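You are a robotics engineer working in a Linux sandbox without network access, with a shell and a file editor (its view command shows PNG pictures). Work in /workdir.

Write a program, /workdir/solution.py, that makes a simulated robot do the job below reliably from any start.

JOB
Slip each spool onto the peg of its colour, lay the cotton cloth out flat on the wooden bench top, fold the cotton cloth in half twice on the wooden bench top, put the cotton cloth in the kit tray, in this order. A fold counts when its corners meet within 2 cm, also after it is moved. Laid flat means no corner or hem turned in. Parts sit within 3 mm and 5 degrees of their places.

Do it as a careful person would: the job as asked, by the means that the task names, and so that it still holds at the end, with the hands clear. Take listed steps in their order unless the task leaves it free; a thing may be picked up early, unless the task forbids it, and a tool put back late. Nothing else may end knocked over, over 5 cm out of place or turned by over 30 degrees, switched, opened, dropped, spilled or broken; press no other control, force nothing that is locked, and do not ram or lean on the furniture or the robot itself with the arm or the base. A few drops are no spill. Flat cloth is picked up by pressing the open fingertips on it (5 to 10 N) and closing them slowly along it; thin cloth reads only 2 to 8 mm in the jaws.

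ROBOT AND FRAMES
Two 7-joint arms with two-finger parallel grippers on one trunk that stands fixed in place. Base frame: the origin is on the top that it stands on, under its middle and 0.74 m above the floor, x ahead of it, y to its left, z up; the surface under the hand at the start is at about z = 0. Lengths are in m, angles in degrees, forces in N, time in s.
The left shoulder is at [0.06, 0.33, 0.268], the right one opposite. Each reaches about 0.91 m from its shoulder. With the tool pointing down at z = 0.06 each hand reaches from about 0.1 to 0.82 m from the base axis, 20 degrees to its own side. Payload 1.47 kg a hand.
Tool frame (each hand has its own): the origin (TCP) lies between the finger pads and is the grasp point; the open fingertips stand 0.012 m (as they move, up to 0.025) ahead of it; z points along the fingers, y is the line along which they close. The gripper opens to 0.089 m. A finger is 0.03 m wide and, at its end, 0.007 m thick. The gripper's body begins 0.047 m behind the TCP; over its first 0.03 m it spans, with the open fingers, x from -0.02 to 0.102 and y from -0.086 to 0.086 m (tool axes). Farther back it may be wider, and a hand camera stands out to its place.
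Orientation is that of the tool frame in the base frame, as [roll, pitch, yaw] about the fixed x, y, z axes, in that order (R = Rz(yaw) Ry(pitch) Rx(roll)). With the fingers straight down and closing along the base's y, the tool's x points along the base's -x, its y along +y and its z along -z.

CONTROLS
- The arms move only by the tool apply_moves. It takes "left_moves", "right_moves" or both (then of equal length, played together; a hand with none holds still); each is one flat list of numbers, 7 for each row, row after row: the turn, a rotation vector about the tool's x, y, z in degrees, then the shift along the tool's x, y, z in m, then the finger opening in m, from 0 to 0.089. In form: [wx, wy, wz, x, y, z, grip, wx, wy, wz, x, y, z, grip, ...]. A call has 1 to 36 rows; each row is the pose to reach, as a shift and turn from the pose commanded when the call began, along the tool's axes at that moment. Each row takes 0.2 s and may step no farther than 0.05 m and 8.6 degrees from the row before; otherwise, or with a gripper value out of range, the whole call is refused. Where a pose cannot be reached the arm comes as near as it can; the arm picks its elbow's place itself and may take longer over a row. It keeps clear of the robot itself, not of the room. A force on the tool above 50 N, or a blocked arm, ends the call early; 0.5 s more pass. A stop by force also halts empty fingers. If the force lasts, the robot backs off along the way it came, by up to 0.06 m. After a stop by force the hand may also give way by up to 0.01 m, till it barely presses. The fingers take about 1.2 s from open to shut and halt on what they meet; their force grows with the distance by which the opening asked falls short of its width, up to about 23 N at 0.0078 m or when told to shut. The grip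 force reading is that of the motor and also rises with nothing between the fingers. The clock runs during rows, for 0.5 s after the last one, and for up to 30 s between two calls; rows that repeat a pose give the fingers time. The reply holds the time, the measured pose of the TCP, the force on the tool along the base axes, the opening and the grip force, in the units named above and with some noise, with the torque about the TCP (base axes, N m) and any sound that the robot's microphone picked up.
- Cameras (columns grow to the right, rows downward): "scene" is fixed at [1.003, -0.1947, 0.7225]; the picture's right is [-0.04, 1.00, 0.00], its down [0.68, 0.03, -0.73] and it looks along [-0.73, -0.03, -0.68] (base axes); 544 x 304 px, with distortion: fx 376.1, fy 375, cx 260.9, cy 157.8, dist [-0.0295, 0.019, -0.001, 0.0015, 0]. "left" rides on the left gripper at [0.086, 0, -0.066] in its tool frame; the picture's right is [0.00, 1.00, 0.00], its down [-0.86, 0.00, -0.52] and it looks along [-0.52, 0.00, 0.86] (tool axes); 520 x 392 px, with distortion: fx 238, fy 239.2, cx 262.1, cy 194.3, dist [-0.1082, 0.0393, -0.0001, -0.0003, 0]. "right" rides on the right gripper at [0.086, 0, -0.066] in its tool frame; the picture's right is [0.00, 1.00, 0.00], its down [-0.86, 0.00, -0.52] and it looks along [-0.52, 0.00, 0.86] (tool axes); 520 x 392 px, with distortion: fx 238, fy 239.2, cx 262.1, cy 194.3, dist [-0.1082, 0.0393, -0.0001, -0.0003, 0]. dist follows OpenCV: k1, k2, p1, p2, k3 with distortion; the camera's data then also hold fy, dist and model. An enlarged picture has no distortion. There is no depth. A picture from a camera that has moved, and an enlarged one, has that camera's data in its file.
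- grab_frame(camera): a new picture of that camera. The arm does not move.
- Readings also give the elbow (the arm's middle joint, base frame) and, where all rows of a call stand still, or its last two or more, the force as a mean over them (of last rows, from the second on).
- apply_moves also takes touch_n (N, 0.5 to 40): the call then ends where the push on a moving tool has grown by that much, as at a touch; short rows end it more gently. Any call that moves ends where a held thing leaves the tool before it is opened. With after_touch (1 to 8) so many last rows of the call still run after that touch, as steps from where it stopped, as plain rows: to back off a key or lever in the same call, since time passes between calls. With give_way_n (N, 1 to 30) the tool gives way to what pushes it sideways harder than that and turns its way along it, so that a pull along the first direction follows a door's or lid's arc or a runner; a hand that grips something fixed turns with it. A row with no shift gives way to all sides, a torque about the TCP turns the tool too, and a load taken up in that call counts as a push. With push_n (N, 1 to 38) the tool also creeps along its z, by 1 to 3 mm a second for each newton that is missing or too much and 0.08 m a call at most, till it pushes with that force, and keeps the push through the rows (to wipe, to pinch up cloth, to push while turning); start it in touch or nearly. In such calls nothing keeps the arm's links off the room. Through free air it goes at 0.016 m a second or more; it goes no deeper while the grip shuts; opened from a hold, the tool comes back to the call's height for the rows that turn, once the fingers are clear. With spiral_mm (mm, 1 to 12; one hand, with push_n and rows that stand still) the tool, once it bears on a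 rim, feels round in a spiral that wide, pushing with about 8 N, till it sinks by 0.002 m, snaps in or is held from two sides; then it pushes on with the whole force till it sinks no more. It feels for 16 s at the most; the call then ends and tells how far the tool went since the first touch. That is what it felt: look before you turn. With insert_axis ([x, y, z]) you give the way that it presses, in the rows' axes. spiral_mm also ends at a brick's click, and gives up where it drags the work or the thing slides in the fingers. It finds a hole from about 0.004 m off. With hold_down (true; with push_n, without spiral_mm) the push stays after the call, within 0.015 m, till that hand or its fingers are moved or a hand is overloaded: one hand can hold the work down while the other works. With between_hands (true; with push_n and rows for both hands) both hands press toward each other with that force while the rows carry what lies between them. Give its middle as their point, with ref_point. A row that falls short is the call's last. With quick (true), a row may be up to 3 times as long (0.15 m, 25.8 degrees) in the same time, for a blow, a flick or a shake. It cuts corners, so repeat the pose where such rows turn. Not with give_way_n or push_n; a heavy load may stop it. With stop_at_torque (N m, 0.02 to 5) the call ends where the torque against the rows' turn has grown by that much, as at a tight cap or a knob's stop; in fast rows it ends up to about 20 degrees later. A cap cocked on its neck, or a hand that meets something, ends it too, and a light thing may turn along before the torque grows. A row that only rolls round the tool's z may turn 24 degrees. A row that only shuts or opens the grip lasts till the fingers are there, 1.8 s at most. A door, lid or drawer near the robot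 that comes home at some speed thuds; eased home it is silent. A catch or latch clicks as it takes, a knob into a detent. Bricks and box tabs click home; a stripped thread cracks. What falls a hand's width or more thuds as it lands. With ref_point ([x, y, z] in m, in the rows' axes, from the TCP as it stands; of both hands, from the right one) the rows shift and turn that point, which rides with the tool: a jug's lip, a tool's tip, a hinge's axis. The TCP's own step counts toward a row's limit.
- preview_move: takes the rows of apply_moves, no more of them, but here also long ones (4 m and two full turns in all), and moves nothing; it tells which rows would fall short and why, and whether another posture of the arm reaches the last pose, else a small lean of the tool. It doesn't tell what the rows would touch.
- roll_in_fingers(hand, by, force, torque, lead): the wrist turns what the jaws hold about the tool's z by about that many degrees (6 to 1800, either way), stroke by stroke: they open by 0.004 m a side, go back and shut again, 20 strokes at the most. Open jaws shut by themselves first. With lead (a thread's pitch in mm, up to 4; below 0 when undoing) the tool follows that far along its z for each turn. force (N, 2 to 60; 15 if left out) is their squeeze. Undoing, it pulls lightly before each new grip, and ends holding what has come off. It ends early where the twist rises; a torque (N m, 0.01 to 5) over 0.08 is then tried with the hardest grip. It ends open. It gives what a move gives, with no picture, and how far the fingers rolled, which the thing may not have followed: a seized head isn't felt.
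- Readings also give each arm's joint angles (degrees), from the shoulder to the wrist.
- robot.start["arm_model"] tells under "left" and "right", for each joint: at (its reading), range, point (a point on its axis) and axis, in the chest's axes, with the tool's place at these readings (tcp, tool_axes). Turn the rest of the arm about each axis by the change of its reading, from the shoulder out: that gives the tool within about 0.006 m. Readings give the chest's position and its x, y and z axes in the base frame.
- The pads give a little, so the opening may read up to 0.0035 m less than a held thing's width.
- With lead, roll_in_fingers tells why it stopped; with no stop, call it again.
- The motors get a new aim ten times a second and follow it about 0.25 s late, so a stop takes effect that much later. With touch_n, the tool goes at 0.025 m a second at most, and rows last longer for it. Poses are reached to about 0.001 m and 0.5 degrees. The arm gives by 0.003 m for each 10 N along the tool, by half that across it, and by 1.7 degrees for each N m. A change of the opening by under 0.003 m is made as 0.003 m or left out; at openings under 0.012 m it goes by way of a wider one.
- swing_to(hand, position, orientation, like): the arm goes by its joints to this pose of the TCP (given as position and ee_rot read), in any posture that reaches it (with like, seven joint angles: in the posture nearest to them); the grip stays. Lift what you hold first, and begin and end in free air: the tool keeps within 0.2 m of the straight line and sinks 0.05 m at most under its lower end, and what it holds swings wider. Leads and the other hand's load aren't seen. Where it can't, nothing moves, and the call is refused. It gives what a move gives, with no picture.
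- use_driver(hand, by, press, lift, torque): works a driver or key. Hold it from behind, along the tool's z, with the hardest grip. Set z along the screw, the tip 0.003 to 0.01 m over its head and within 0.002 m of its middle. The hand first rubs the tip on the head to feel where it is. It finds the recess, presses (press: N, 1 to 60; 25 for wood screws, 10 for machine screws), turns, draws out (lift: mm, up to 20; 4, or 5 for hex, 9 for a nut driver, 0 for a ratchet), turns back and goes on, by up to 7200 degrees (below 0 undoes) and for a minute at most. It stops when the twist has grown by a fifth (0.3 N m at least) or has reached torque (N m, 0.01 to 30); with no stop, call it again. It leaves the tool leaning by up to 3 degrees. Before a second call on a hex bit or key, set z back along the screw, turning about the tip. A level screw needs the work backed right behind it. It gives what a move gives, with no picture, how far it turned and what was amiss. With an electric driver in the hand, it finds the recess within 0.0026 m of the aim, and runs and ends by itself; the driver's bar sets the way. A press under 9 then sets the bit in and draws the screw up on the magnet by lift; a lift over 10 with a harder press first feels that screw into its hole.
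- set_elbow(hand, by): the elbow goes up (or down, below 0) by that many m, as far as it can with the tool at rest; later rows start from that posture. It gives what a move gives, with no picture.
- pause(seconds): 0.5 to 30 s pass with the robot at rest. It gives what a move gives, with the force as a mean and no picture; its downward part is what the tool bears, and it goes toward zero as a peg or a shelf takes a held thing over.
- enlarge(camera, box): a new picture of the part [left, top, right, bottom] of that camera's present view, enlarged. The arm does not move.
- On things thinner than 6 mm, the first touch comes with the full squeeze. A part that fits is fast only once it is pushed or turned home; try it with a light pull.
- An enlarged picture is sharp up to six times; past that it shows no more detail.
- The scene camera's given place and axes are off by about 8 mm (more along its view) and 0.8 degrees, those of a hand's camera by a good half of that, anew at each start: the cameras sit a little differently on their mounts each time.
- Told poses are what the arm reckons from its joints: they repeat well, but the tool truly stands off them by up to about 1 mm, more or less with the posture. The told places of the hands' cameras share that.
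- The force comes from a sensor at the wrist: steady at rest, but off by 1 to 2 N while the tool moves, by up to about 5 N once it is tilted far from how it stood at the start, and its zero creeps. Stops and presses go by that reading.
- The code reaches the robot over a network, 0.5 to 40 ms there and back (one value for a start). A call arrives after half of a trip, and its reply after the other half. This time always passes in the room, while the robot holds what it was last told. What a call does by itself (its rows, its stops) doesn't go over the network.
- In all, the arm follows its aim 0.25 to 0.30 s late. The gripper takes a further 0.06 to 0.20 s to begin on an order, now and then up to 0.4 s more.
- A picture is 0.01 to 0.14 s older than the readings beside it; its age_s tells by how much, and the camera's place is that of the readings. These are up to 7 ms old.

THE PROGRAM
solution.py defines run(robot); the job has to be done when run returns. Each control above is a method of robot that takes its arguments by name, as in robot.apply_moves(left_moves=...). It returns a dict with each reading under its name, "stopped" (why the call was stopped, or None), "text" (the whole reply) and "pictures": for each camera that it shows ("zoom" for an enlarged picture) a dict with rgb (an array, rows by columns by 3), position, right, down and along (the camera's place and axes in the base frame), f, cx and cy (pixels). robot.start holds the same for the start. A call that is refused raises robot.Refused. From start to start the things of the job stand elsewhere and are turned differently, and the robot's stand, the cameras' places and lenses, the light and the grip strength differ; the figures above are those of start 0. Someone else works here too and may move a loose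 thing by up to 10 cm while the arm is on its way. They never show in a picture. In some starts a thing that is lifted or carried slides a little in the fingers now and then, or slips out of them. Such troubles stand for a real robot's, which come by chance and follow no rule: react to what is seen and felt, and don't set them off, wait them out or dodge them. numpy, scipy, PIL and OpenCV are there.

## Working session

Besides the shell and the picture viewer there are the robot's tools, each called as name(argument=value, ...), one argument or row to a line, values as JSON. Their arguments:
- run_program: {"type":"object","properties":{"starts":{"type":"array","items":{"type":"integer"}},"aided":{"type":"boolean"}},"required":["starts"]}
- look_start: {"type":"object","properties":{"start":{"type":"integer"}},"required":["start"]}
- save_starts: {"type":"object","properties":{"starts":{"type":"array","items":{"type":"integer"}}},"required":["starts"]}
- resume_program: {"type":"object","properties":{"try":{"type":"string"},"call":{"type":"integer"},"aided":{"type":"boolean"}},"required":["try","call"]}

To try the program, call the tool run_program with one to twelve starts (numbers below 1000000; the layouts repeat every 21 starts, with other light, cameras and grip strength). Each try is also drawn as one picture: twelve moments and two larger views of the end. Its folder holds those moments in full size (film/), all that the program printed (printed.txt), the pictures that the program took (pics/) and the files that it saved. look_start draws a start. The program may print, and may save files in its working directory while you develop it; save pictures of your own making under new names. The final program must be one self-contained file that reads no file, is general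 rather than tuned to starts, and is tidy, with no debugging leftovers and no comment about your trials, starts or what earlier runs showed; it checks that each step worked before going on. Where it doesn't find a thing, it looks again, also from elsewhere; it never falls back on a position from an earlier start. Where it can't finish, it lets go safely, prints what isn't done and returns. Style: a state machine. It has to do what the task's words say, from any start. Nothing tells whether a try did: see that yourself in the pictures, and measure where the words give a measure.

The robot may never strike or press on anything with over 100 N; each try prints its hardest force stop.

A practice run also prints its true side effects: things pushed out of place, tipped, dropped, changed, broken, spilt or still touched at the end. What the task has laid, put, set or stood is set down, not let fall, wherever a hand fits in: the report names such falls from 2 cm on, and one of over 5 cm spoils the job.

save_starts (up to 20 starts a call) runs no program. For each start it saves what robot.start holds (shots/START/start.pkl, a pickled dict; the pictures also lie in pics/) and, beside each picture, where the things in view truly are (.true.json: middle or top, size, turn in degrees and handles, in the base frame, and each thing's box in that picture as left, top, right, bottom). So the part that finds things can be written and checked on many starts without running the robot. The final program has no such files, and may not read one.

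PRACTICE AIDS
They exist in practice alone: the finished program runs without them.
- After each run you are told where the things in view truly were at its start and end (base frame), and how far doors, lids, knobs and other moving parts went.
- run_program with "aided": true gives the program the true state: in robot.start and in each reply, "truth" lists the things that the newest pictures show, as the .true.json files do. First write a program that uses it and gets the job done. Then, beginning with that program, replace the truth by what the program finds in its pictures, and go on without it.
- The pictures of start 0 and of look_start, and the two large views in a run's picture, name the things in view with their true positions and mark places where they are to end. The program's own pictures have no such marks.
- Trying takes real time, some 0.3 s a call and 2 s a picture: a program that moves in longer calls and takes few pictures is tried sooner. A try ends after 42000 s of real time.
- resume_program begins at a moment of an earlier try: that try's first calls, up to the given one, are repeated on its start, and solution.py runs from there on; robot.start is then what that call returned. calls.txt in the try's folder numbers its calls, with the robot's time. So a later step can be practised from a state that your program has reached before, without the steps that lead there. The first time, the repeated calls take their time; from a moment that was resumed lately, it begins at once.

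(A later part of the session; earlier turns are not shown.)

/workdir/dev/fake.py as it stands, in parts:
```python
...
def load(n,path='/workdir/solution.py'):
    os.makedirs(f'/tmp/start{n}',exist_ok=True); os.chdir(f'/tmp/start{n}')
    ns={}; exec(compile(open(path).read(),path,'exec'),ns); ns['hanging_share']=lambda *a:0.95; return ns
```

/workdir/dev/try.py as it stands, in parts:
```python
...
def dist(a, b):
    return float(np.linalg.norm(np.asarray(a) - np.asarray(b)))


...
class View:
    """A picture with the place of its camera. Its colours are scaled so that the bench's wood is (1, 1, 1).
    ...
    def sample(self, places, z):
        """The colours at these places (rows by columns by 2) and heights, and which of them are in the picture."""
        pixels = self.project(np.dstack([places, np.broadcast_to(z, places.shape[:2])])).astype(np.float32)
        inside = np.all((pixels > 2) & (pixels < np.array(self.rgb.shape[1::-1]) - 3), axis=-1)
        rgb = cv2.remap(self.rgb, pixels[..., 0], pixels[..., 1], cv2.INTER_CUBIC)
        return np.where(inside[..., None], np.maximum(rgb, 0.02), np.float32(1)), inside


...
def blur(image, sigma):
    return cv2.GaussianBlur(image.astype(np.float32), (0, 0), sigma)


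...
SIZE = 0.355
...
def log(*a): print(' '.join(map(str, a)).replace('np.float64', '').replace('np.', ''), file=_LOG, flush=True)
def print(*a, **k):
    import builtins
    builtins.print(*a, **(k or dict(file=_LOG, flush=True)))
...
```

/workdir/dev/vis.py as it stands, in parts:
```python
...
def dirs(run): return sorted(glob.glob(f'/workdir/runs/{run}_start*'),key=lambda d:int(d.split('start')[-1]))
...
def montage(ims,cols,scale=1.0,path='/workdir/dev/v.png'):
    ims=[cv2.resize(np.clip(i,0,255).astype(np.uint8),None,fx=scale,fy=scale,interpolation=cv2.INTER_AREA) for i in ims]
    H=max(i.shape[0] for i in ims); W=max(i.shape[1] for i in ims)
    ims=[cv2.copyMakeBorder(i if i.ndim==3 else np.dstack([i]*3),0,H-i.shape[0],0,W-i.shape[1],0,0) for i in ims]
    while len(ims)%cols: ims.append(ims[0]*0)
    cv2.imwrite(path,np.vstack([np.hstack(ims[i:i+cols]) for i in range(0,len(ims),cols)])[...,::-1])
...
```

```bash
cd /workdir; python3 dev/seq.py 034; cat dev/top.py
```

```text
22 [25:0.26] L0(0.15,0.79 H0.85,327) [43:0.78] h [56:0.99] F1 [72:0.51/10] b [79:0.53/11] b [86:0.52/10] b [93:0.51/10] h [105:0.5] h [117:0.52] d(0.91) [126:0.45] d(0.96) [136:0.41] d(0.72) [146:0.37] d(0.0) [157:0.32] !<no safe path> [180:0.26] d(0.73) [194:0.24] d(0.58) [208:0.23] d(0.0) [222:0.28] d(0.8) [233:0.25] L0(0.0,0.44 H0.24,194) [252:0.41] h [264:0.46] h [276:0.48] h [288:0.49] h [300:0.51] h [313:0.52] h [325:0.54] h [337:0.56] h [349:0.58] h [361:0.58] h t 668.5 real 3637 

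23 [26:0.25] L0(0.01,0.14 H0.43,263) [45:0.6] h [58:0.64] L180(0.0,0.9 H0.59,307) [77:0.63] h [90:0.65] L180(0.05,0.94 H0.54,266) [109:0.7] h [122:0.71] L180(0.0,0.92 H0.57,280) [141:0.61] h [154:0.61] L180(0.0,0.95 H0.65,323) [173:0.65] h [186:0.67] L180(0.08,0.84 H0.68,318) [200:0.76] h [213:0.79] L180(0.85,0.9 H0.76,327) [227:0.77] h [238:0.98] h [251:1.0] F1 [267:0.49/4] b [274:0.51/4] F2 [288:0.27/8] R [297:0.26/21] b [304:0.26/14] STOW t 582.6 real 3529 

24 [23:0.21] d(0.02) [37:0.31] d(0.0) [51:0.21] d(0.0) [60:0.21] d(0.32) [72:0.25] L0(0.0,0.84 H0.50,244) [91:0.51] h [104:0.6] h [117:0.59] L0(0.02,0.72 H0.59,252) [136:0.59] h [149:0.66] L180(0.25,0.22 H0.55,192) [168:0.53] h [181:0.55] L180(0.01,0.9 H0.68,276) [200:0.54] h [213:0.53] L180(0.03,0.91 H0.55,202) [232:0.54] h [245:0.57] L180(0.36,0.94 H0.71,255) [260:0.62] h [273:0.64] L0(0.0,0.76 H0.56,250) [292:0.6] h [305:0.64] h t 560.5 real 3618 

25 [26:0.29] L0(0.03,0.81 H0.17,263) [45:0.7] h [58:0.78] h [71:0.82] h [84:0.86] L180(0.88,0.77 H0.30,321) [98:0.85] h [111:0.86] L180(0.71,0.89 H0.30,330) [129:0.84] L180(0.9,0.83 H0.27,333) [147:0.85] L180(0.92,0.93 H0.30,331) [165:0.84] L180(0.91,0.9 H0.28,329) [183:0.85] L180(0.91,0.91 H0.30,330) [201:0.85] L180(0.8,0.91 H0.28,329) [219:0.86] L180(0.93,0.82 H0.29,330) [237:0.84] h [250:0.86] L180(0.78,0.92 H0.29,328) [268:0.85] L180(0.85,0.89 H0.29,330) [286:0.85] L180(0.93,0.88 H0.28,330) t 591.1 real 3686 

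26 [28:0.23] d(0.1) [40:0.45] d(0.0) [54:0.51] d(0.75) [68:0.46] d(0.59) [82:0.41] d(0.48) [96:0.41] d(0.06) [110:0.48] L180(0.65,0.42 H0.32,349) [128:0.47] d(0.04) [139:0.47] d(0.07) [150:0.42] !<no safe path> [168:0.24] d(0.0) [178:0.23] L0(0.24,0.01 H0.18,347) [196:0.34] h [203:0.35] L180(0.46,0.14 H0.36,240) [220:0.48] h [232:0.49] !<no safe path> [255:0.27] d(0.01) [264:0.29] !<no safe path> t 548.5 real 3705 

27 [24:0.24] d(0.24) [38:0.38] L0(0.0,0.67 H0.18,273) [57:0.53] h [70:0.63] h [83:0.72] h [96:0.77] h [109:0.84] h [122:0.92] h [135:0.92] d(0.96) [149:0.85] !<no safe path> [180:0.25] h [193:0.31] h !<swing_to was refused: it found no way there; > [197:0.31] h !<swing_to was refused: it found no way there; > [201:0.31] d(0.93) [210:0.5] h [223:0.55] h [236:0.6] h [249:0.66] h [262:0.73] h [275:0.84] h [290:0.88] L180(0.92,0.94 H0.30,332) [309:0.78] h [322:0.81] !<no safe path> [344:0.35] d(0.96) [359:0.36] !<no safe path> [399:0.27] t 676.1 real 3693 

28 !<the left camera sees too little bare wood> [36:0.29] !<no safe path> [51:0.82] h [64:0.88] h [77:0.93] h [90:0.97] h [103:0.97] h [116:0.97] L0(0.85,0.9 H0.36,329) [130:0.82] h [143:0.89] h [156:0.95] L180(0.85,0.93 H0.39,330) [174:0.85] h [187:0.85] !<no safe path> [200:0.86] h [213:0.89] L180(0.94,0.92 H0.39,329) [231:0.85] h [244:0.88] L180(0.88,0.88 H0.39,329) [258:0.87] h [271:0.87] !<no safe path> [301:0.28] h [308:0.3] h [315:0.32] h [322:0.33] h [329:0.35] h [336:0.36] h [343:0.37] h [351:0.38] h [358:0.37] h !<the rear of the cloth is out of reach> [360:0.37] t 641.3 real 3526 

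30 [24:0.28] d(0.0) [38:0.61] L0(0.05,0.88 H0.56,288) [57:0.65] h [70:0.7] h [83:0.75] L180(0.51,0.95 H0.71,245) [102:0.71] h [115:0.72] L180(0.9,0.95 H0.88,331) [133:0.66] h [146:0.99] h [159:1.0] F1 [175:0.51/11] b [182:0.51/11] F2 [196:0.26/9] R [205:0.26/24] b [212:0.25/20] STOW t 396.5 real 2462 

31 [27:0.24] !<swing_to was refused: it found no way there; > [32:0.24] !<swing_to was refused: it found no way there; > [36:0.24] !<swing_to was refused: it found no way there; > [41:0.24] !<swing_to was refused: it found no way there; > [45:0.24] !<swing_to was refused: it found no way there; > [50:0.24] !<swing_to was refused: it found no way there; > [54:0.24] !<swing_to was refused: it found no way there; > [59:0.24] !<swing_to was refused: it found no way there; > [63:0.24] !<swing_to was refused: it found no way there; > [68:0.24] !<swing_to was refused: it found no way there; > [72:0.24] !<swing_to was refused: it found no way there; > [77:0.24] !<swing_to was refused: it found no way there; > [81:0.24] !<swing_to was refused: it found no way there; > [86:0.24] !<swing_to was refused: it found no way there; > [90:0.24] !<swing_to was refused: it found no way there; > [95:0.24] !<swing_to was refused: it found no way there; > [99:0.24] !<swing_to was refused: it found no way there; > [104:0.24] !<swing_to was refused: it found no way there; > [108:0.24] !<swing_to was refused: it found no way there; > [113:0.24] !<swing_to was refused: it found no way there; > [117:0.24] t 162.0 real 637 

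33 [26:0.24] L0(0.8,0.44 H0.70,340) [44:0.87] h [57:0.96] h [70:0.97] L180(0.95,0.95 H0.78,330) [88:0.8] h [101:1.0] h [114:1.0] F1 [130:0.5/54] b [137:0.5/54] F2 [151:0.27/54] R [160:0.27/52] b [168:0.25/52] STOW t 322.1 real 1996 

36 [27:0.23] L0(0.25,0.0 H0.42,289) [46:0.63] h [59:0.74] h [72:0.81] h [85:0.82] !<no safe path> [107:0.32] d(0.06) [121:0.25] !<no safe path> [143:0.31] d(0.01) [154:0.33] !<no safe path> [180:0.25] d(0.71) [191:0.25] !<no safe path> [214:0.28] d(0.0) [228:0.26] !<no safe path> [250:0.32] d(0.0) [261:0.33] !<no safe path> [283:0.3] d(0.5) [297:0.28] !<no safe path> t 551.6 real 3834 

38 [27:0.23] d(0.1) [41:0.45] L0(0.04,0.75 H0.51,308) [59:0.47] h [72:0.49] L180(0.14,0.95 H0.56,233) [91:0.62] h [104:0.65] L180(0.0,0.94 H0.62,260) [123:0.63] L180(0.0,0.79 H0.57,257) [142:0.65] L180(0.15,0.93 H0.73,296) [157:0.62] h [170:0.83] h [183:0.83] h [196:0.83] L0(0.16,0.93 H0.80,306) [214:0.79] h [227:0.98] L180(0.92,0.87 H0.90,330) [245:0.66] h [258:1.0] h [271:1.0] F1 [287:0.53/3] b [294:0.52/4] b [301:0.52/3] b [308:0.5/3] h [320:0.52] h [332:0.52] d(0.95) [346:0.42] d(0.96) t 651.8 real 3685 

# top.py RUN cols scale start:call ...   rectified top views (x up, y left) with true corners
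from vis import *
run,cols,sc=sys.argv[1],int(sys.argv[2]),float(sys.argv[3]); ims=[]; half=float(os.environ.get('HALF',0.23))
for a in sys.argv[4:]:
    s,k=a.split(':'); f=glob.glob(f'/workdir/runs/{run}_start{s}/k{int(k):03d}_*.pkl')[0]; v=load(f)
    c=[t for t in v.truth if 'own_corners' in t][0]; C=np.array(c['own_corners']); mid=(C[:,:2].min(0)+C[:,:2].max(0))/2 if c['lies_open']>0.7 else np.array(c['centre'][:2])
    ch=Chart(mid,half,half/230,-90); im=show(v.sample(ch.points,0.003)[0])[::-1].copy()
    for i,p in enumerate(C):
        q=ch.pixel(p[:2]); q=(int(q[0]),int(im.shape[0]-1-q[1])); cv2.circle(im,q,3,(255,0,0),-1); cv2.putText(im,f'{i} z{round(p[2]*1000)}',(q[0]-14,q[1]-6),0,0.42,(200,0,0),1)
    cv2.putText(im,f"{a} open {c['lies_open']} top {c['top_z']}",(3,13),0,0.5,(0,0,0),1); ims.append(im)
montage(ims,cols,sc)
```

```bash
cd /workdir/dev; python3 top.py 034 5 0.8 23:58 23:90 23:122 23:154 23:186 24:117 24:149 24:181 24:213 24:245 38:72 38:104 38:123 38:142 38:183 30:83 30:115 25:84 36:85 26:232
```

```text
(no output)
```

View /workdir/dev/v.png

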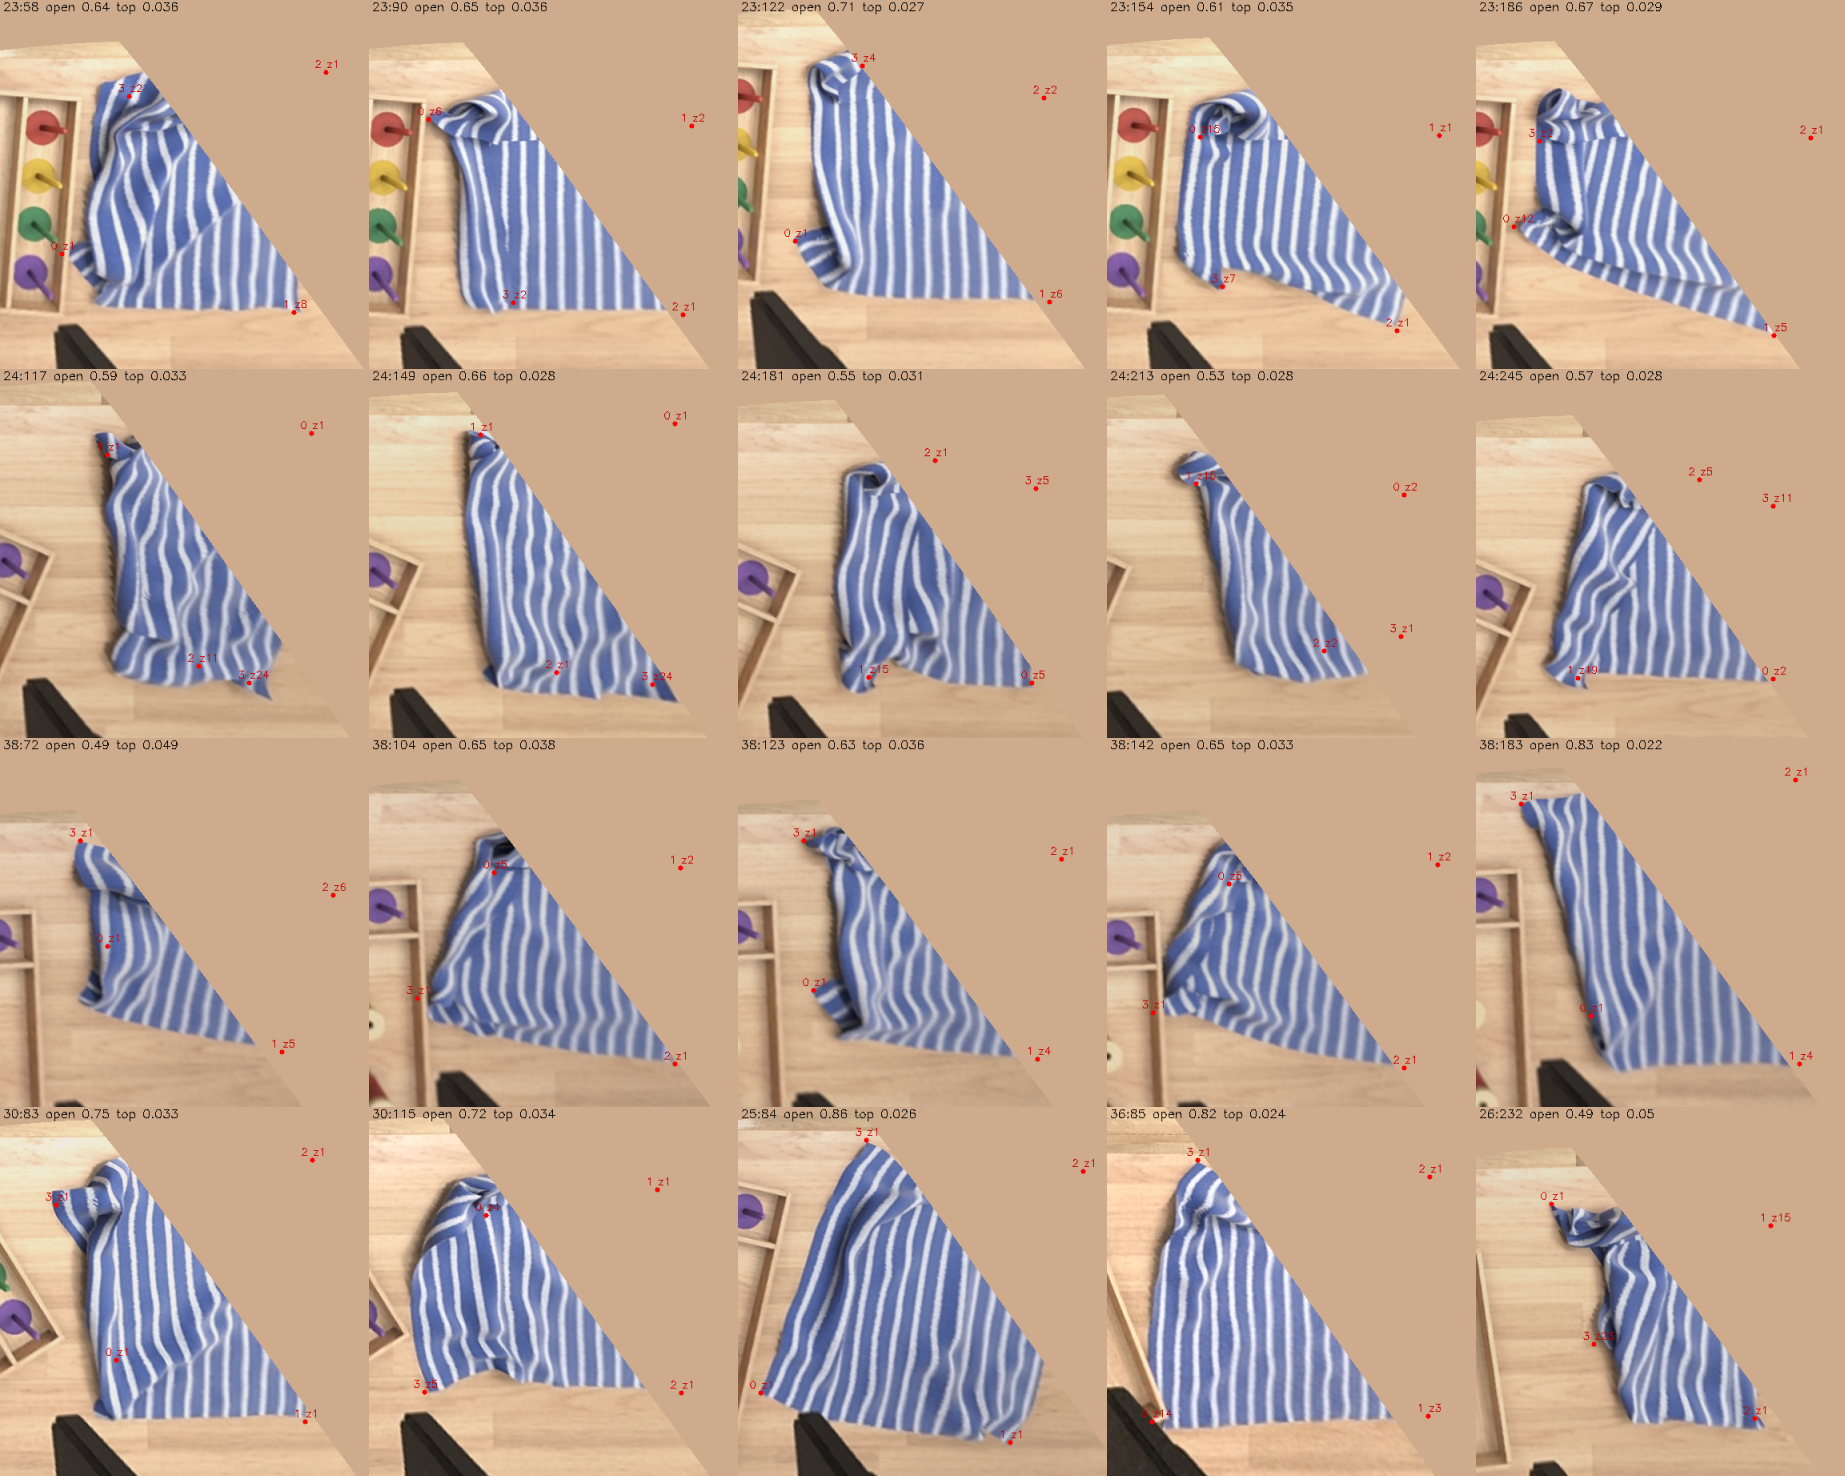

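```bash
cd /workdir/dev; python3 top.py 034 5 0.8 23:57 23:89 23:121 23:153 23:185 24:116 24:148 24:180 24:212 24:244 38:71 38:103 38:122 38:141 38:182 30:82 30:114 25:83 36:84 26:231
```

```text
(no output)
```

View /workdir/dev/v.png

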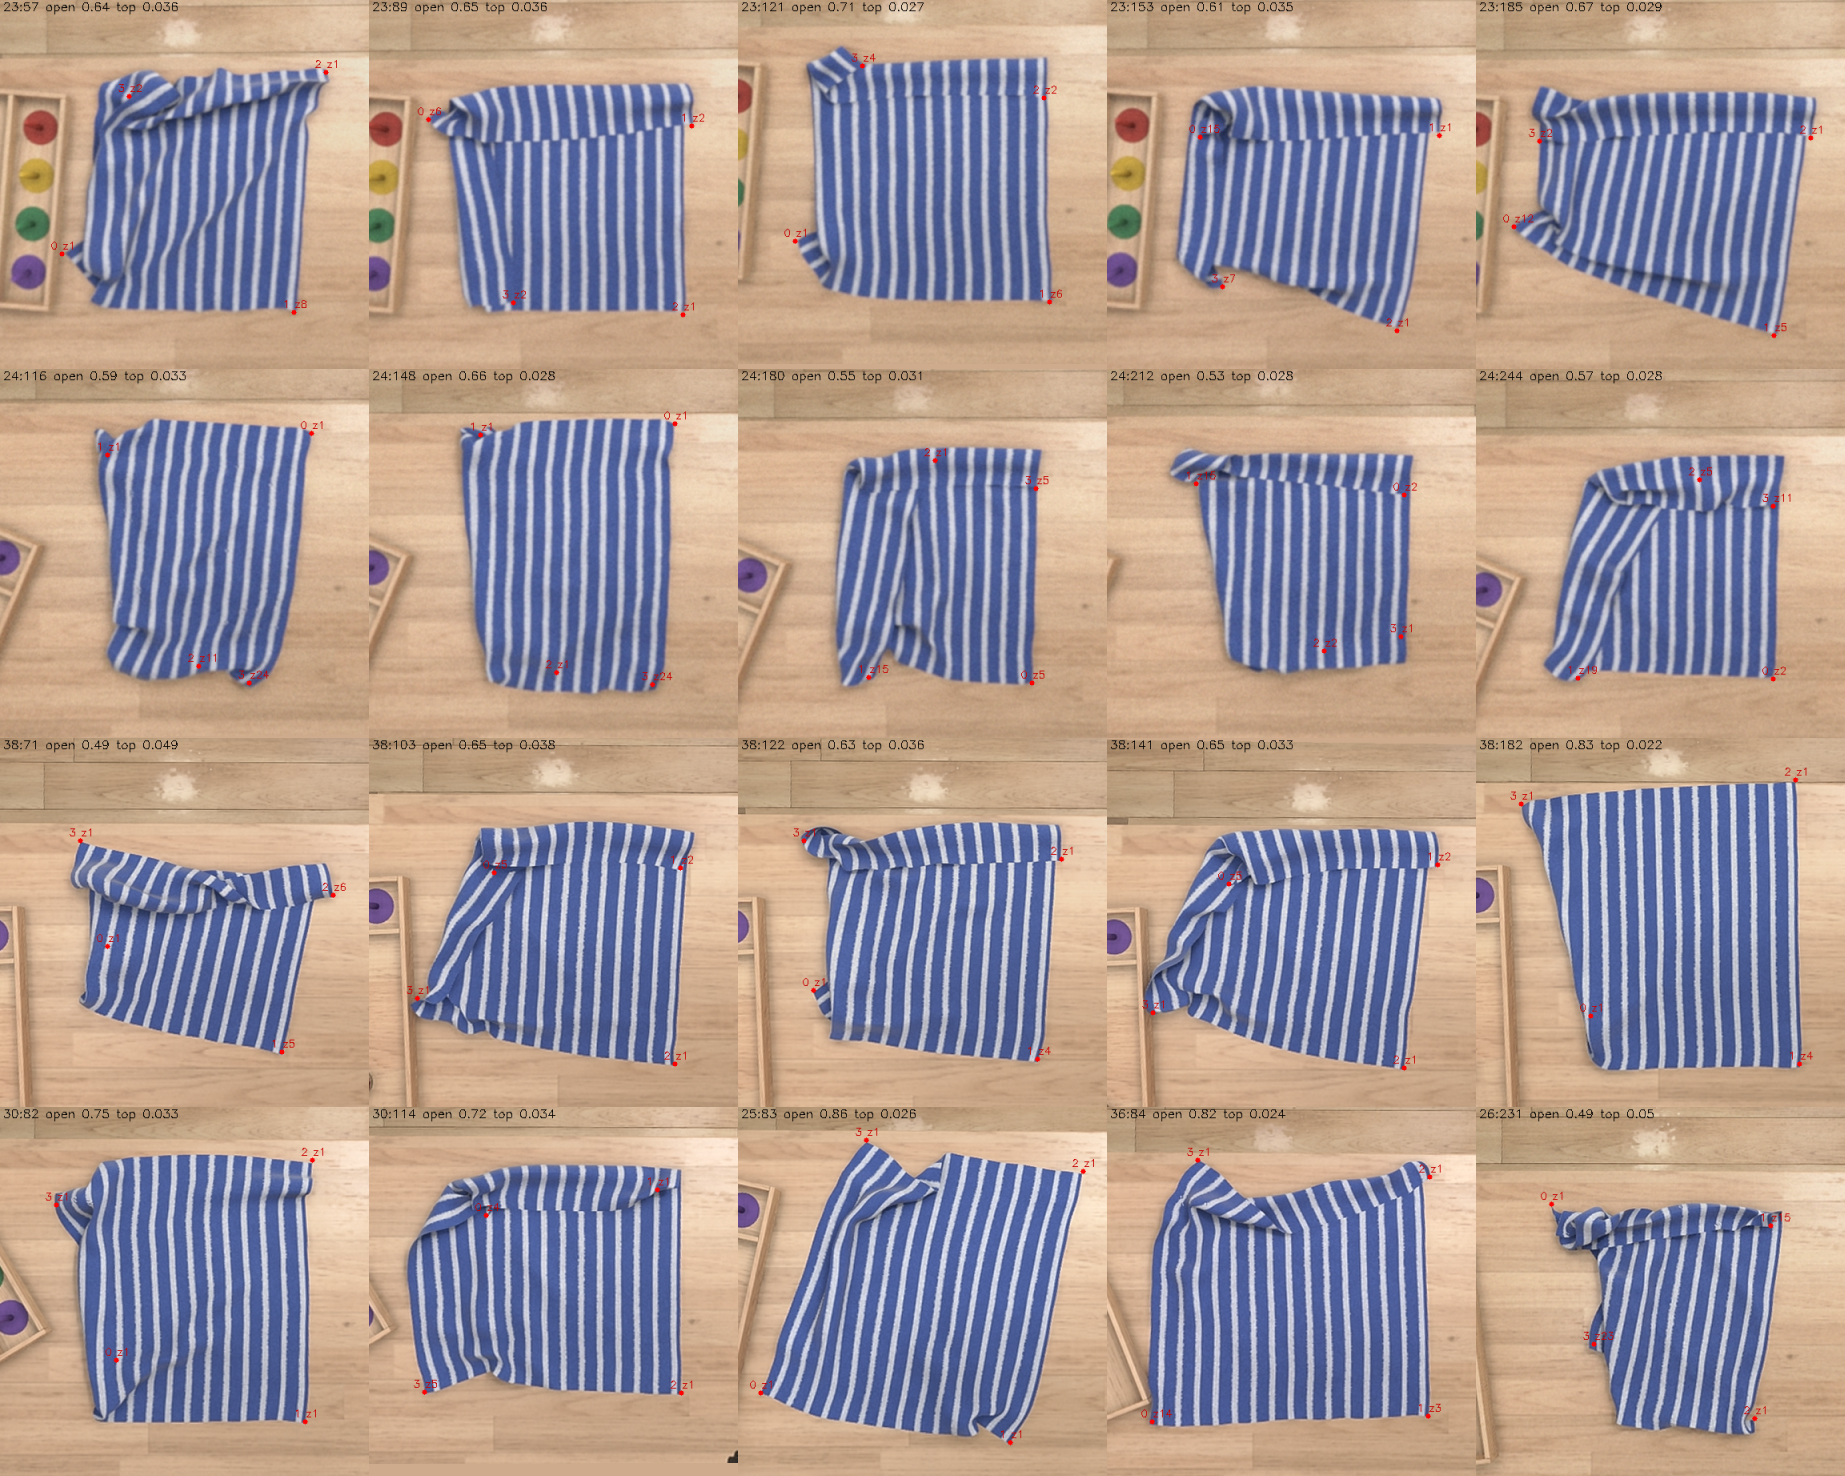

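```bash
cd /workdir; grep -v '^  \[' runs/034_start26/log.txt | cut -c1-230 | head -60
```

```text
STATE survey t 0 real 0
SURVEY front 621 right -465 tray [372, 359] cloth [216, -280] {'left': ([4, 3, 4], [0.53, -0.17, -0.86]), 'right': ([-2, 0, -1], [-0.01, -0.17, 0.06])}
  cpu 7
STATE feel_edge t 30.8 real 130
FRONT 0.6192
STATE inspect t 39.8 real 163
SEEN inspect0 area 0.215 cut 0 None -> spread
TRUE inspect0 call 28 [[219, -426, 18], [294, -336, 8], [326, -326, 8], [195, -239, 1]] open 0.23 top 0.07 spread [118, 189]
STATE spread t 46.5 real 196
LAY_BY (False, 0, [([173, -215], 0.1), ([336, -323], 0.02)], False)
LAY_BY (False, 0, [([173, -215], 0.1), ([303, -305], 0.0)], False)
LAY_BY (False, 0, [([277, -172], 0.01), ([336, -323], 0.02)], False)
PINCH ({'left': ([205, -234], 203, [-0.0, -0.0])}, [(0.0032, 5.7), (0.0887, 0.1)])
DRAW (True, [173, -215], 0.1, [415, 80])
STATE inspect t 64.8 real 515
SEEN inspect0 area 0.432 cut 0 None -> spread
TRUE inspect0 call 40 [[130, -182, 1], [247, -280, 46], [364, -282, 2], [299, -48, 1]] open 0.45 top 0.048 spread [159, 254]
STATE spread t 72.3 real 541
LAY_BY (False, 0, [([295, -19], 0.0), ([394, -285], 0.35)], False)
LAY_BY (False, 180, [([112, -180], 0.56), ([222, -304], 0.07)], False)
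LAY_BY (False, 0, [([394, -285], 0.35), ([112, -180], 0.56)], False)
LAY_BY (False, 180, [([112, -180], 0.56), ([394, -285], 0.35)], False)
PINCH ({'left': ([306, -54], 162, [-0.0, 0.0])}, [(0.0029, 5.8), (0.0887, 0.0)])
DRAW (True, [295, -19], 0.0, [415, 80])
STATE inspect t 93.7 real 753
SEEN inspect0 area 0.507 cut 0 ('corners', [[420, -204], [445, 74], [163, 50], [147, -148]], 'sides', [279, 279, 283, 199], 'gaps', [2, 66, 10, 2]) -> spread
TRUE inspect0 call 54 [[180, 33, 1], [165, -157, 35], [388, -203, 4], [337, -27, 2]] open 0.51 top 0.04 spread [183, 315]
STATE spread t 100.9 real 783
LAY_BY (False, 180, [([162, 42], 0.41), ([149, -170], 0.75)], False)
PINCH ({'left': ([178, -154], 93, [-0.0, 0.0])}, [(0.0016, 27.6), (0.0887, 0.1)])
DRAW (True, [149, -170], 0.75, [415, -200])
STATE inspect t 118.4 real 907
SEEN inspect0 area 0.449 cut 0 None -> spread
TRUE inspect0 call 68 [[155, 12, 1], [310, -207, 27], [390, -207, 5], [338, -29, 2]] open 0.46 top 0.043 spread [182, 321]
STATE spread t 127.1 real 935
LAY_BY (False, 180, [([158, 13], 0.59), ([302, -214], 0.23)], False)
LAY_BY (False, 180, [([158, -36], 0.0), ([302, -214], 0.23)], False)
PINCH ({'left': ([191, 10], 110, [-0.0, 0.0])}, [(0.0016, 6.6), (0.0887, 0.1)])
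DRAW (True, [158, 13], 0.59, [415, 80])
STATE inspect t 147.8 real 1092
SEEN inspect0 area 0.401 cut 0 ('corners', [[425, -216], [449, 7], [256, 77], [188, -146]], 'sides', [247, 225, 206, 233], 'gaps', [4, 26, 16, 10]) -> spread
TRUE inspect0 call 82 [[275, 74, 1], [203, -178, 8], [392, -210, 5], [339, -35, 2]] open 0.41 top 0.044 spread [183, 307]
STATE spread t 155.1 real 1114
LAY_BY (False, 180, [([280, 72], 0.0), ([199, -179], 0.48)], False)
LAY_BY (False, 180, [([369, 62], 0.03), ([199, -179], 0.48)], False)
LAY_BY (False, 0, [([449, -37], 0.01), ([423, -212], 0.22)], False)
PINCH ({'left': ([228, -164], 91, [-0.0, 0.0])}, [(0.0023, 28.7), (0.0887, 0.1)])
DRAW (True, [199, -179], 0.48, [415, -200])
STATE inspect t 179.5 real 1285
SEEN inspect0 area 0.4 cut 0 ('corners', [[442, -219], [413, 77], [197, 24], [256, -181]], 'sides', [190, 297, 223, 213], 'gaps', [12, 44, 3, 4]) -> spread
TRUE inspect0 call 96 [[222, 47, 8], [284, -216, 3], [399, -213, 5], [339, -35, 2]] open 0.41 top 0.045 spread [143, 315]
STATE spread t 187.1 real 1310
LAY_BY (False, 180, [([214, 46], 0.21), ([291, -218], 0.06)], False)
LAY_BY (False, 0, [([448, -38], 0.01), ([431, -214], 0.31)], False)
LAY_BY (False, 0, [([370, 62], 0.03), ([431, -214], 0.31)], False)
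PINCH ({'left': ([290, -181], 145, [-0.0, 0.0])}, [(0.0032, 28.0), (0.0887, 0.1)])
DRAW (True, [291, -218], 0.06, [415, -200])
STATE inspect t 206.1 real 1437
SEEN inspect0 area 0.463 cut 0 None -> spread
TRUE inspect0 call 110 [[159, -64, 1], [405, -226, 2], [425, -237, 3], [342, -39, 1]] open 0.48 top 0.045 spread [185, 317]
```

```bash
cd /workdir/dev; python3 top.py 034 6 0.66 22:24 23:25 24:22 25:25 26:27 27:23 28:35 30:23 31:26 33:25 36:26 38:26 24:36 26:39 26:53 27:37 30:37 38:40 24:50 24:59 24:71 26:67 26:81 26:95
```

```text
(no output)
```

View /workdir/dev/v.png

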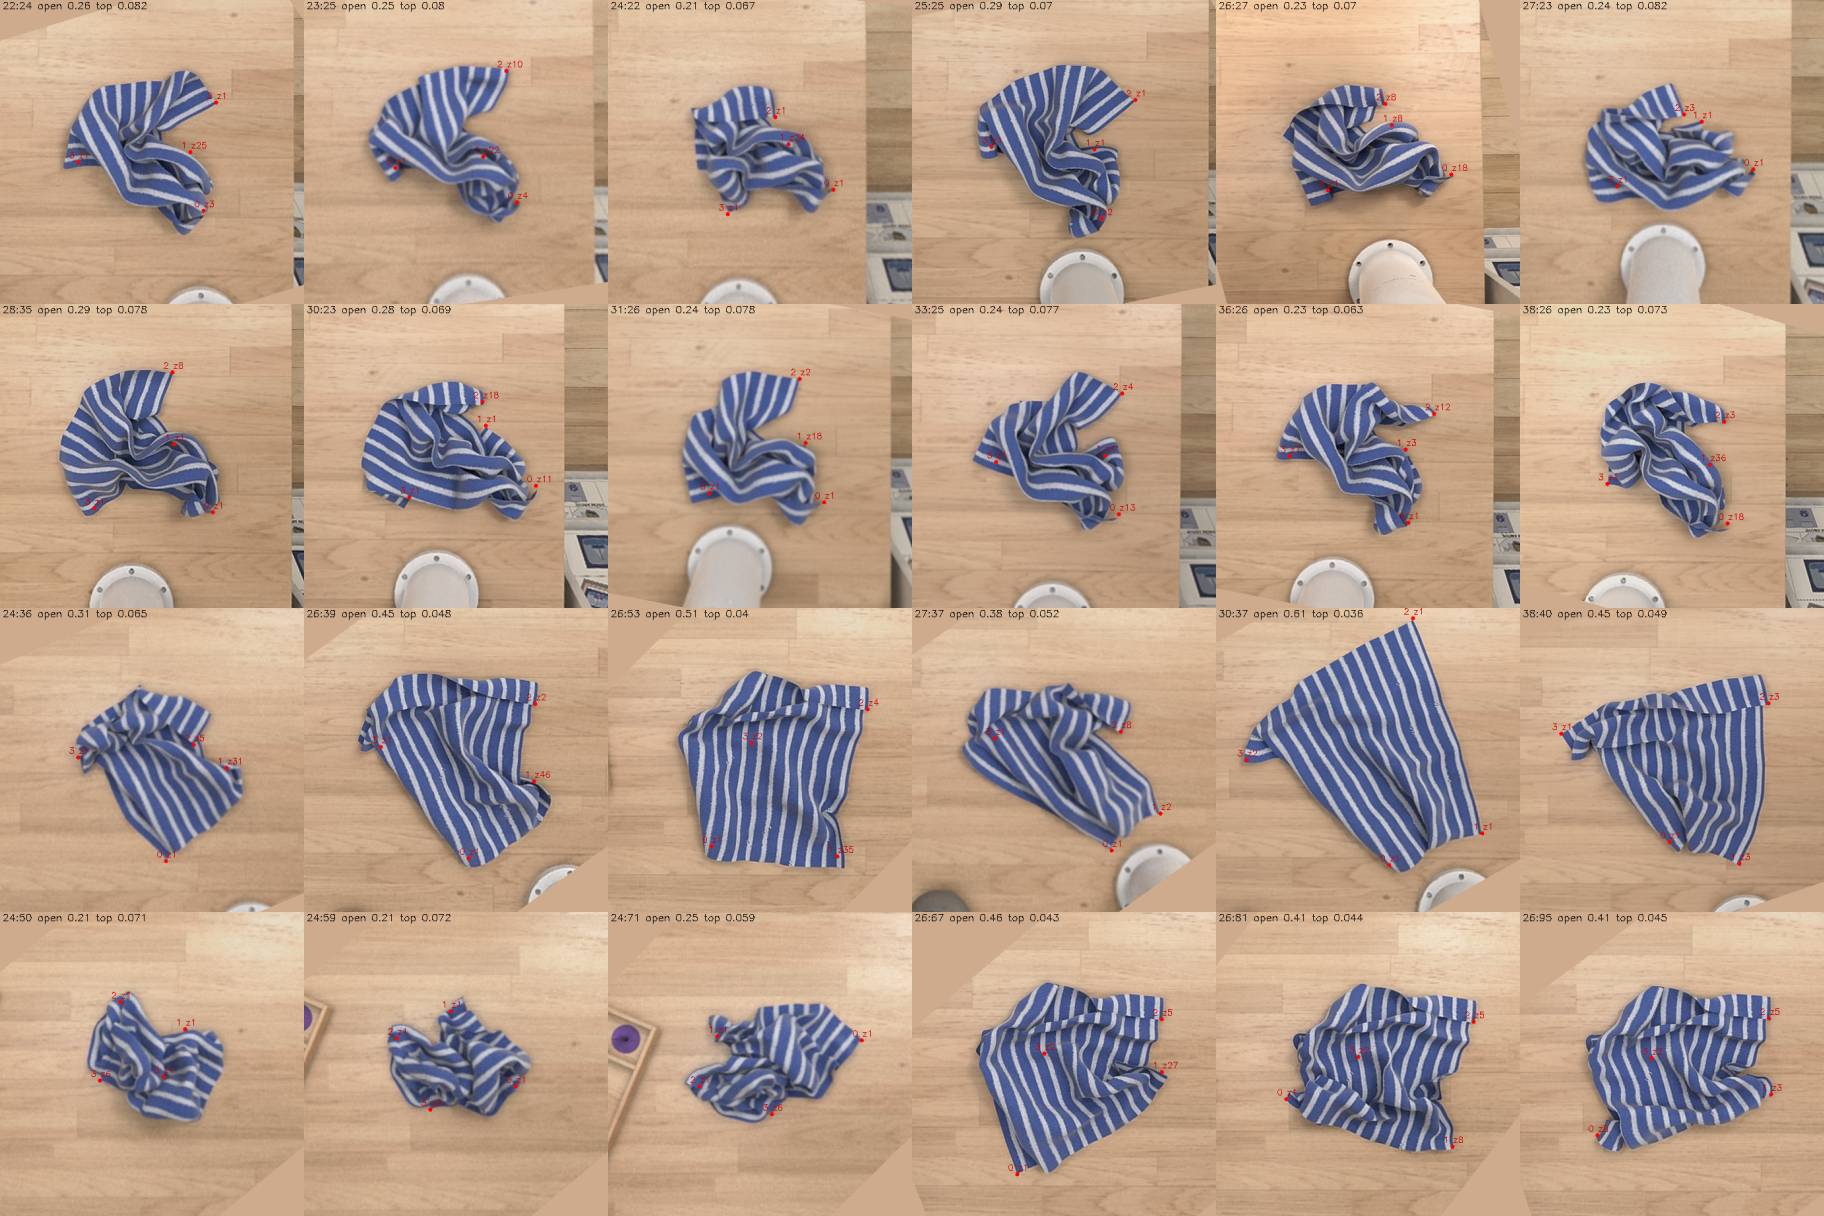

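```bash
cd /workdir; cat > /tmp/j6.py <<'E'
import glob,re,numpy as np
rows=[]
for f in glob.glob('/workdir/runs/0[0-3]*/log.txt'):
    for l in open(f):
        m=re.search(r' j=\[([^\]]*)\]',l)
        if m:
            try: j=[float(x) for x in m.group(1).split(',')]
            except: continue
            if len(j)==7: rows.append((j[5],j[6],j[4],f.split('/')[-2],l.strip()[:230]))
rows.sort()
print(len(rows))
for r in rows[-14:]: print(r[3],r[4])
print()
for r in [r for r in rows if -30<r[0]<6][:14]: print(r[3],r[4])
E
python3 /tmp/j6.py; python3 - <<'E'
import pickle
s=pickle.load(open('/workdir/shots/0/start.pkl','rb')); print(s['arm_model']['left']['range'])
E
grep -h -i -E 'fell short|blocked|kept clear|itself' runs/03*/log.txt runs/027*/log.txt | cut -c1-260 | head -20
```

```text
23344
027_start26 [95] t=150.6 r swing p=[0.4001, -0.2495, 0.4769] o=[-167, -8, -2] F=[0.4, -0.2, 0.0] w=0.0301 gf=0.0 j=[13, -10, 0, 84, 0, 114, 0]
027_start26 [97] t=155.6 r p=[0.4, -0.2499, 0.4767] o=[-167, -8, -2] F=[0.6, 0.0, -0.1] w=0.0884 gf=0.1 j=[13, -10, 0, 85, 0, 114, 0]
027_start15 [118] t=203.7 r p=[0.1677, -0.5263, 0.3648] o=[98, -11, 21] F=[-0.4, 0.4, 0.8] w=0.0025 gf=8.7 j=[-15, -35, -32, 119, -9, 114, 41]
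027_start15 [155] t=286.5 r p=[0.1671, -0.5225, 0.3648] o=[98, -11, 21] F=[0.0, 0.3, 0.0] w=0.0025 gf=25.9 j=[-16, -35, -31, 119, -9, 114, 41]
027_start15 [176] t=325.0 r p=[0.1658, -0.5153, 0.3656] o=[98, -13, 23] F=[-0.3, 0.3, 0.5] w=0.0036 gf=7.5 j=[-16, -34, -31, 119, -8, 116, 42]
027_start16 [77] t=128.9 r p=[0.3432, -0.383, 0.375] o=[98, -28, 5] F=[0.1, -0.4, -0.8] w=0.0023 gf=6.9 j=[-4, -12, -6, 104, -1, 116, 73]
027_start0 [154] t=272.1 r p=[0.1549, -0.4996, 0.3657] o=[90, -15, 26] F=[-1.0, 1.1, 0.2] w=0.002 gf=22.9 j=[-38, -30, -16, 120, -3, 118, 39]
027_start15 [80] t=126.0 r p=[0.1669, -0.5232, 0.3645] o=[98, -16, 30] F=[-0.2, 2.0, -0.4] w=0.0028 gf=25.8 j=[-5, -30, -42, 114, -7, 121, 43]
027_start15 [239] t=449.9 r p=[0.1658, -0.5127, 0.365] o=[98, -18, 31] F=[0.1, 0.3, 0.2] w=0.0036 gf=26.2 j=[-5, -30, -41, 115, -6, 122, 44]
027_start0 [93] t=150.3 r p=[0.1547, -0.4848, 0.3648] o=[90, -18, 29] F=[-0.5, 2.6, -0.3] w=0.002 gf=22.8 j=[-28, -31, -22, 120, -4, 122, 45]
027_start0 [116] t=192.2 r p=[0.1645, -0.4956, 0.3506] o=[90, -22, 35] F=[-0.9, 0.9, 0.2] w=0.0027 gf=23.2 j=[-18, -24, -32, 118, -4, 123, 46]
027_start6 [195] t=380.5 r p=[0.195, -0.4772, 0.3664] o=[105, -28, 37] F=[0.0, 0.0, -0.4] w=0.002 gf=27.7 j=[0, -22, -42, 114, -1, 128, 42]  STOP stopped in row 8 (right hand): the arm was blocked (forearm on something outside); the commande
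006_start2 [13] t=24.6 right p=[0.3821, -0.2491, 0.6001] ypr=[149.0, 0.0, -0.0] err=2.3mm 0.1deg F=[-0.3, 0.1, -0.4] w=0.0017 gf=23.2 j=[5, 0, 9, 49, 0, 131, 45]
006_start8 [13] t=23.8 right p=[0.3789, -0.2494, 0.6] ypr=[168.0, -0.0, 0.0] err=1.3mm 0.1deg F=[-0.2, -0.6, -0.3] w=0.0017 gf=28.3 j=[8, -1, 6, 49, 0, 132, 26]

027_start17 [231] t=451.1 r p=[0.5107, -0.2321, 0.0293] o=[-90, 22, 0] F=[-0.8, 0.0, 4.2] w=0.0024 gf=27.6 j=[36, 16, -21, 148, 4, -5, -76]
027_start29 [214] t=419.1 r p=[0.5108, -0.2247, 0.0312] o=[-90, 22, 0] F=[-1.2, 0.2, 5.4] w=0.0022 gf=11.3 j=[28, 16, -20, 145, -40, -3, -40]
027_start13 [80] t=130.7 r p=[0.5034, -0.3639, 0.0286] o=[98, 22, 3] F=[0.0, 3.7, 1.6] w=0.0024 gf=28.3 j=[-18, 15, 21, 146, 59, -3, 24]
027_start23 [269] t=567.5 r p=[0.5198, -0.2052, 0.0291] o=[-90, 22, 0] F=[0.3, 0.6, 1.2] w=0.0024 gf=5.9 j=[29, 18, -18, 142, -39, -1, -38]
012_start251 [52] t=159.0 r p=[0.524, -0.2378, 0.0285] o=[90, 22, 0] F=[0.7, -0.1, 0.1] w=0.002 gf=4.3 j=[13, 17, -8, 141, -51, -1, 146]
027_start16 [202] t=394.9 r p=[0.5104, -0.2041, 0.0286] o=[90, 22, 0] F=[-0.9, 1.3, 1.0] w=0.0043 gf=28.3 j=[27, 17, -17, 142, -50, -1, 151]
034_start27 [369] t=634.0 r p=[0.5302, -0.2361, 0.0325] o=[-90, 22, 0] F=[0.4, 0.2, -0.4] w=0.0047 gf=20.8 j=[16, 17, -10, 141, -43, 0, -40]
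034_start27 [160] t=282.2 r p=[0.5303, -0.2366, 0.0321] o=[-90, 22, 0] F=[0.0, 1.4, -0.1] w=0.0021 gf=21.0 j=[12, 17, -7, 141, -46, 0, -38]
027_start26 [139] t=260.0 r p=[0.5095, -0.1505, 0.0286] o=[-82, 22, 3] F=[0.3, 0.4, 1.1] w=0.002 gf=28.0 j=[27, 19, -11, 140, -47, 0, -33]
027_start23 [111] t=209.8 r p=[0.5204, -0.2093, 0.0288] o=[-90, 22, 0] F=[0.6, 0.3, 1.8] w=0.0024 gf=10.7 j=[22, 18, -13, 141, -50, 0, -30]
027_start29 [247] t=498.2 r p=[0.5103, -0.2101, 0.0285] o=[-90, 22, 0] F=[-0.3, -0.4, 1.6] w=0.0022 gf=8.9 j=[22, 17, -14, 142, -55, 0, -25]
034_start28 [126] t=228.9 r p=[0.5801, -0.358, 0.0323] o=[90, 22, 0] F=[-0.6, 0.9, -0.5] w=0.0024 gf=10.0 j=[-3, 22, 2, 136, 13, 0, 75]
034_start28 [197] t=362.5 r p=[0.5796, -0.3582, 0.0316] o=[90, 22, 0] F=[-0.2, 0.5, 0.0] w=0.002 gf=27.7 j=[-7, 22, 4, 136, 4, 0, 82]
034_start28 [281] t=525.3 r p=[0.5826, -0.3601, 0.036] o=[90, 23, 0] F=[0.7, 0.3, 4.9] w=0.0027 gf=6.2 j=[-6, 22, 3, 136, 5, 0, 82]
[[-175.0, 175.0], [-116.0, 118.0], [-175.0, 175.0], [-3.0, 181.0], [-175.0, 175.0], [-95.0, 178.0], [-175.0, 175.0]]
TROUBLE the arm fell short ['spread:1623', 'spread:1238', 'g:1754', 'lay_by:1283', 'go:315'] ('IK', 'left', [0.282, -0.382, 0.034], [0.01, 0.41, -0.91], [73.0, -15.0, 0.0, 125.0, 0.0, 65.0, 161.0])
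spread: the arm fell short
TROUBLE the arm fell short ['spread:1623', 'spread:1238', 'g:1754', 'lay_by:1283', 'go:315'] ('gap', (-0.002), 'arms', (0.085), [25, 2], 'wall', [(0.165), (-0.002)], [[0.18, -0.24, 0.36], [0.18, -0.49, 0.36]])
spread: the arm fell short
TROUBLE the arm fell short ['spread:1623', 'spread:1238', 'g:1754', 'lay_by:1283', 'go:315'] ('gap', (-0.01), 'arms', (0.51), [6, 6], 'wall', [(0.096), (-0.01)], [[0.44, 0.33, 0.24], [0.35, -0.34, 0.4]])
spread: the arm fell short
TROUBLE the arm fell short ['spread:1623', 'spread:1238', 'g:1754', 'lay_by:1283', 'go:315'] ('gap', (-0.004), 'arms', (0.073), [23, 3], 'wall', [(0.165), (-0.004)], [[0.15, -0.23, 0.36], [0.19, -0.51, 0.36]])
spread: the arm fell short
TROUBLE the arm fell short ['spread:1623', 'spread:1238', 'g:1754', 'lay_by:1283', 'go:315'] ('gap', (-0.0), 'arms', (0.076), [23, 3], 'wall', [(0.165), (-0.0)], [[0.15, -0.21, 0.36], [0.19, -0.53, 0.36]])
spread: the arm fell short
TROUBLE the arm fell short ['spread:1623', 'spread:1238', 'g:1754', 'lay_by:1283', 'go:315'] ('gap', (-0.002), 'arms', (-0.002), [12, 26], 'wall', [(0.165), (0.032)], [[0.35, -0.25, 0.15], [0.36, -0.28, 0.45]])
spread: the arm fell short
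TROUBLE the arm fell short ['spread:1623', 'spread:1238', 'g:1754', 'lay_by:1283', 'go:315'] ('IK', 'left', [0.369, -0.234, 0.034], [0.08, 0.4, -0.91], [61.0, -15.0, 0.0, 125.0, 0.0, 65.0, 140.0])
spread: the arm fell short
TROUBLE the arm fell short ['spread:1623', 'spread:1238', 'g:1754', 'lay_by:1283', 'go:315'] ('gap', (-0.003), 'arms', (0.506), [15, 24], 'wall', [(0.11), (-0.003)], [[0.46, 0.33, 0.24], [0.36, -0.32, 0.4]])
spread: the arm fell short
TROUBLE the arm fell short ['spread:1623', 'spread:1238', 'g:1754', 'lay_by:1283', 'go:315'] ('gap', (-0.006), 'arms', (0.497), [15, 24], 'wall', [(0.11), (-0.006)], [[0.46, 0.33, 0.24], [0.35, -0.31, 0.4]])
spread: the arm fell short
TROUBLE the arm fell short ['spread:1623', 'spread:1238', 'g:1754', 'lay_by:1283', 'go:315'] ('gap', (-0.003), 'arms', (0.067), [23, 3], 'wall', [(0.165), (-0.003)], [[0.15, -0.24, 0.36], [0.19, -0.51, 0.36]])
spread: the arm fell short
```

```bash
cd /workdir/dev; cat > hang2.py <<'E'
from vis import *
ims=[]
for d in dirs('034'):
    fs=sorted(glob.glob(d+'/k*_hang_scene.pkl'))
    for f in fs[:1]+fs[-1:][:len(fs)>1]:
        x=pickle.load(open(f,'rb')); left,right=x['tips']; v=View(x['pic'],np.eye(3),np.ones(3))
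        places=np.linspace(left[:2]+[0,0.03],right[:2]-[0,0.03],130); heights=np.arange(left[2],0.0,-0.003)
        rgb=blur(v.sample(np.broadcast_to(places,(len(heights),*places.shape)),heights[:,None])[0],1.5)
        k=(rgb[...,2]-rgb[...,0])/(rgb[...,2]+rgb[...,0]); m=(k>0.08)&(rgb[...,2]>1.06*rgb[...,1])
        share=m.sum()*0.003*dist(*places[:2])/(SIZE*(SIZE-0.03)); length=np.mean(m.mean(1)>0.25)*left[2]
        im=np.hstack([rgb,np.dstack([m*255]*3)]).clip(0,255).astype(np.uint8).copy(); cv2.putText(im,f"{d[-2:]} {share:.2f} {length:.2f}",(2,12),0,0.45,(255,0,0),1); ims.append(im)
montage(ims,5,1.3)
E
python3 hang2.py
```

```text
(no output)
```

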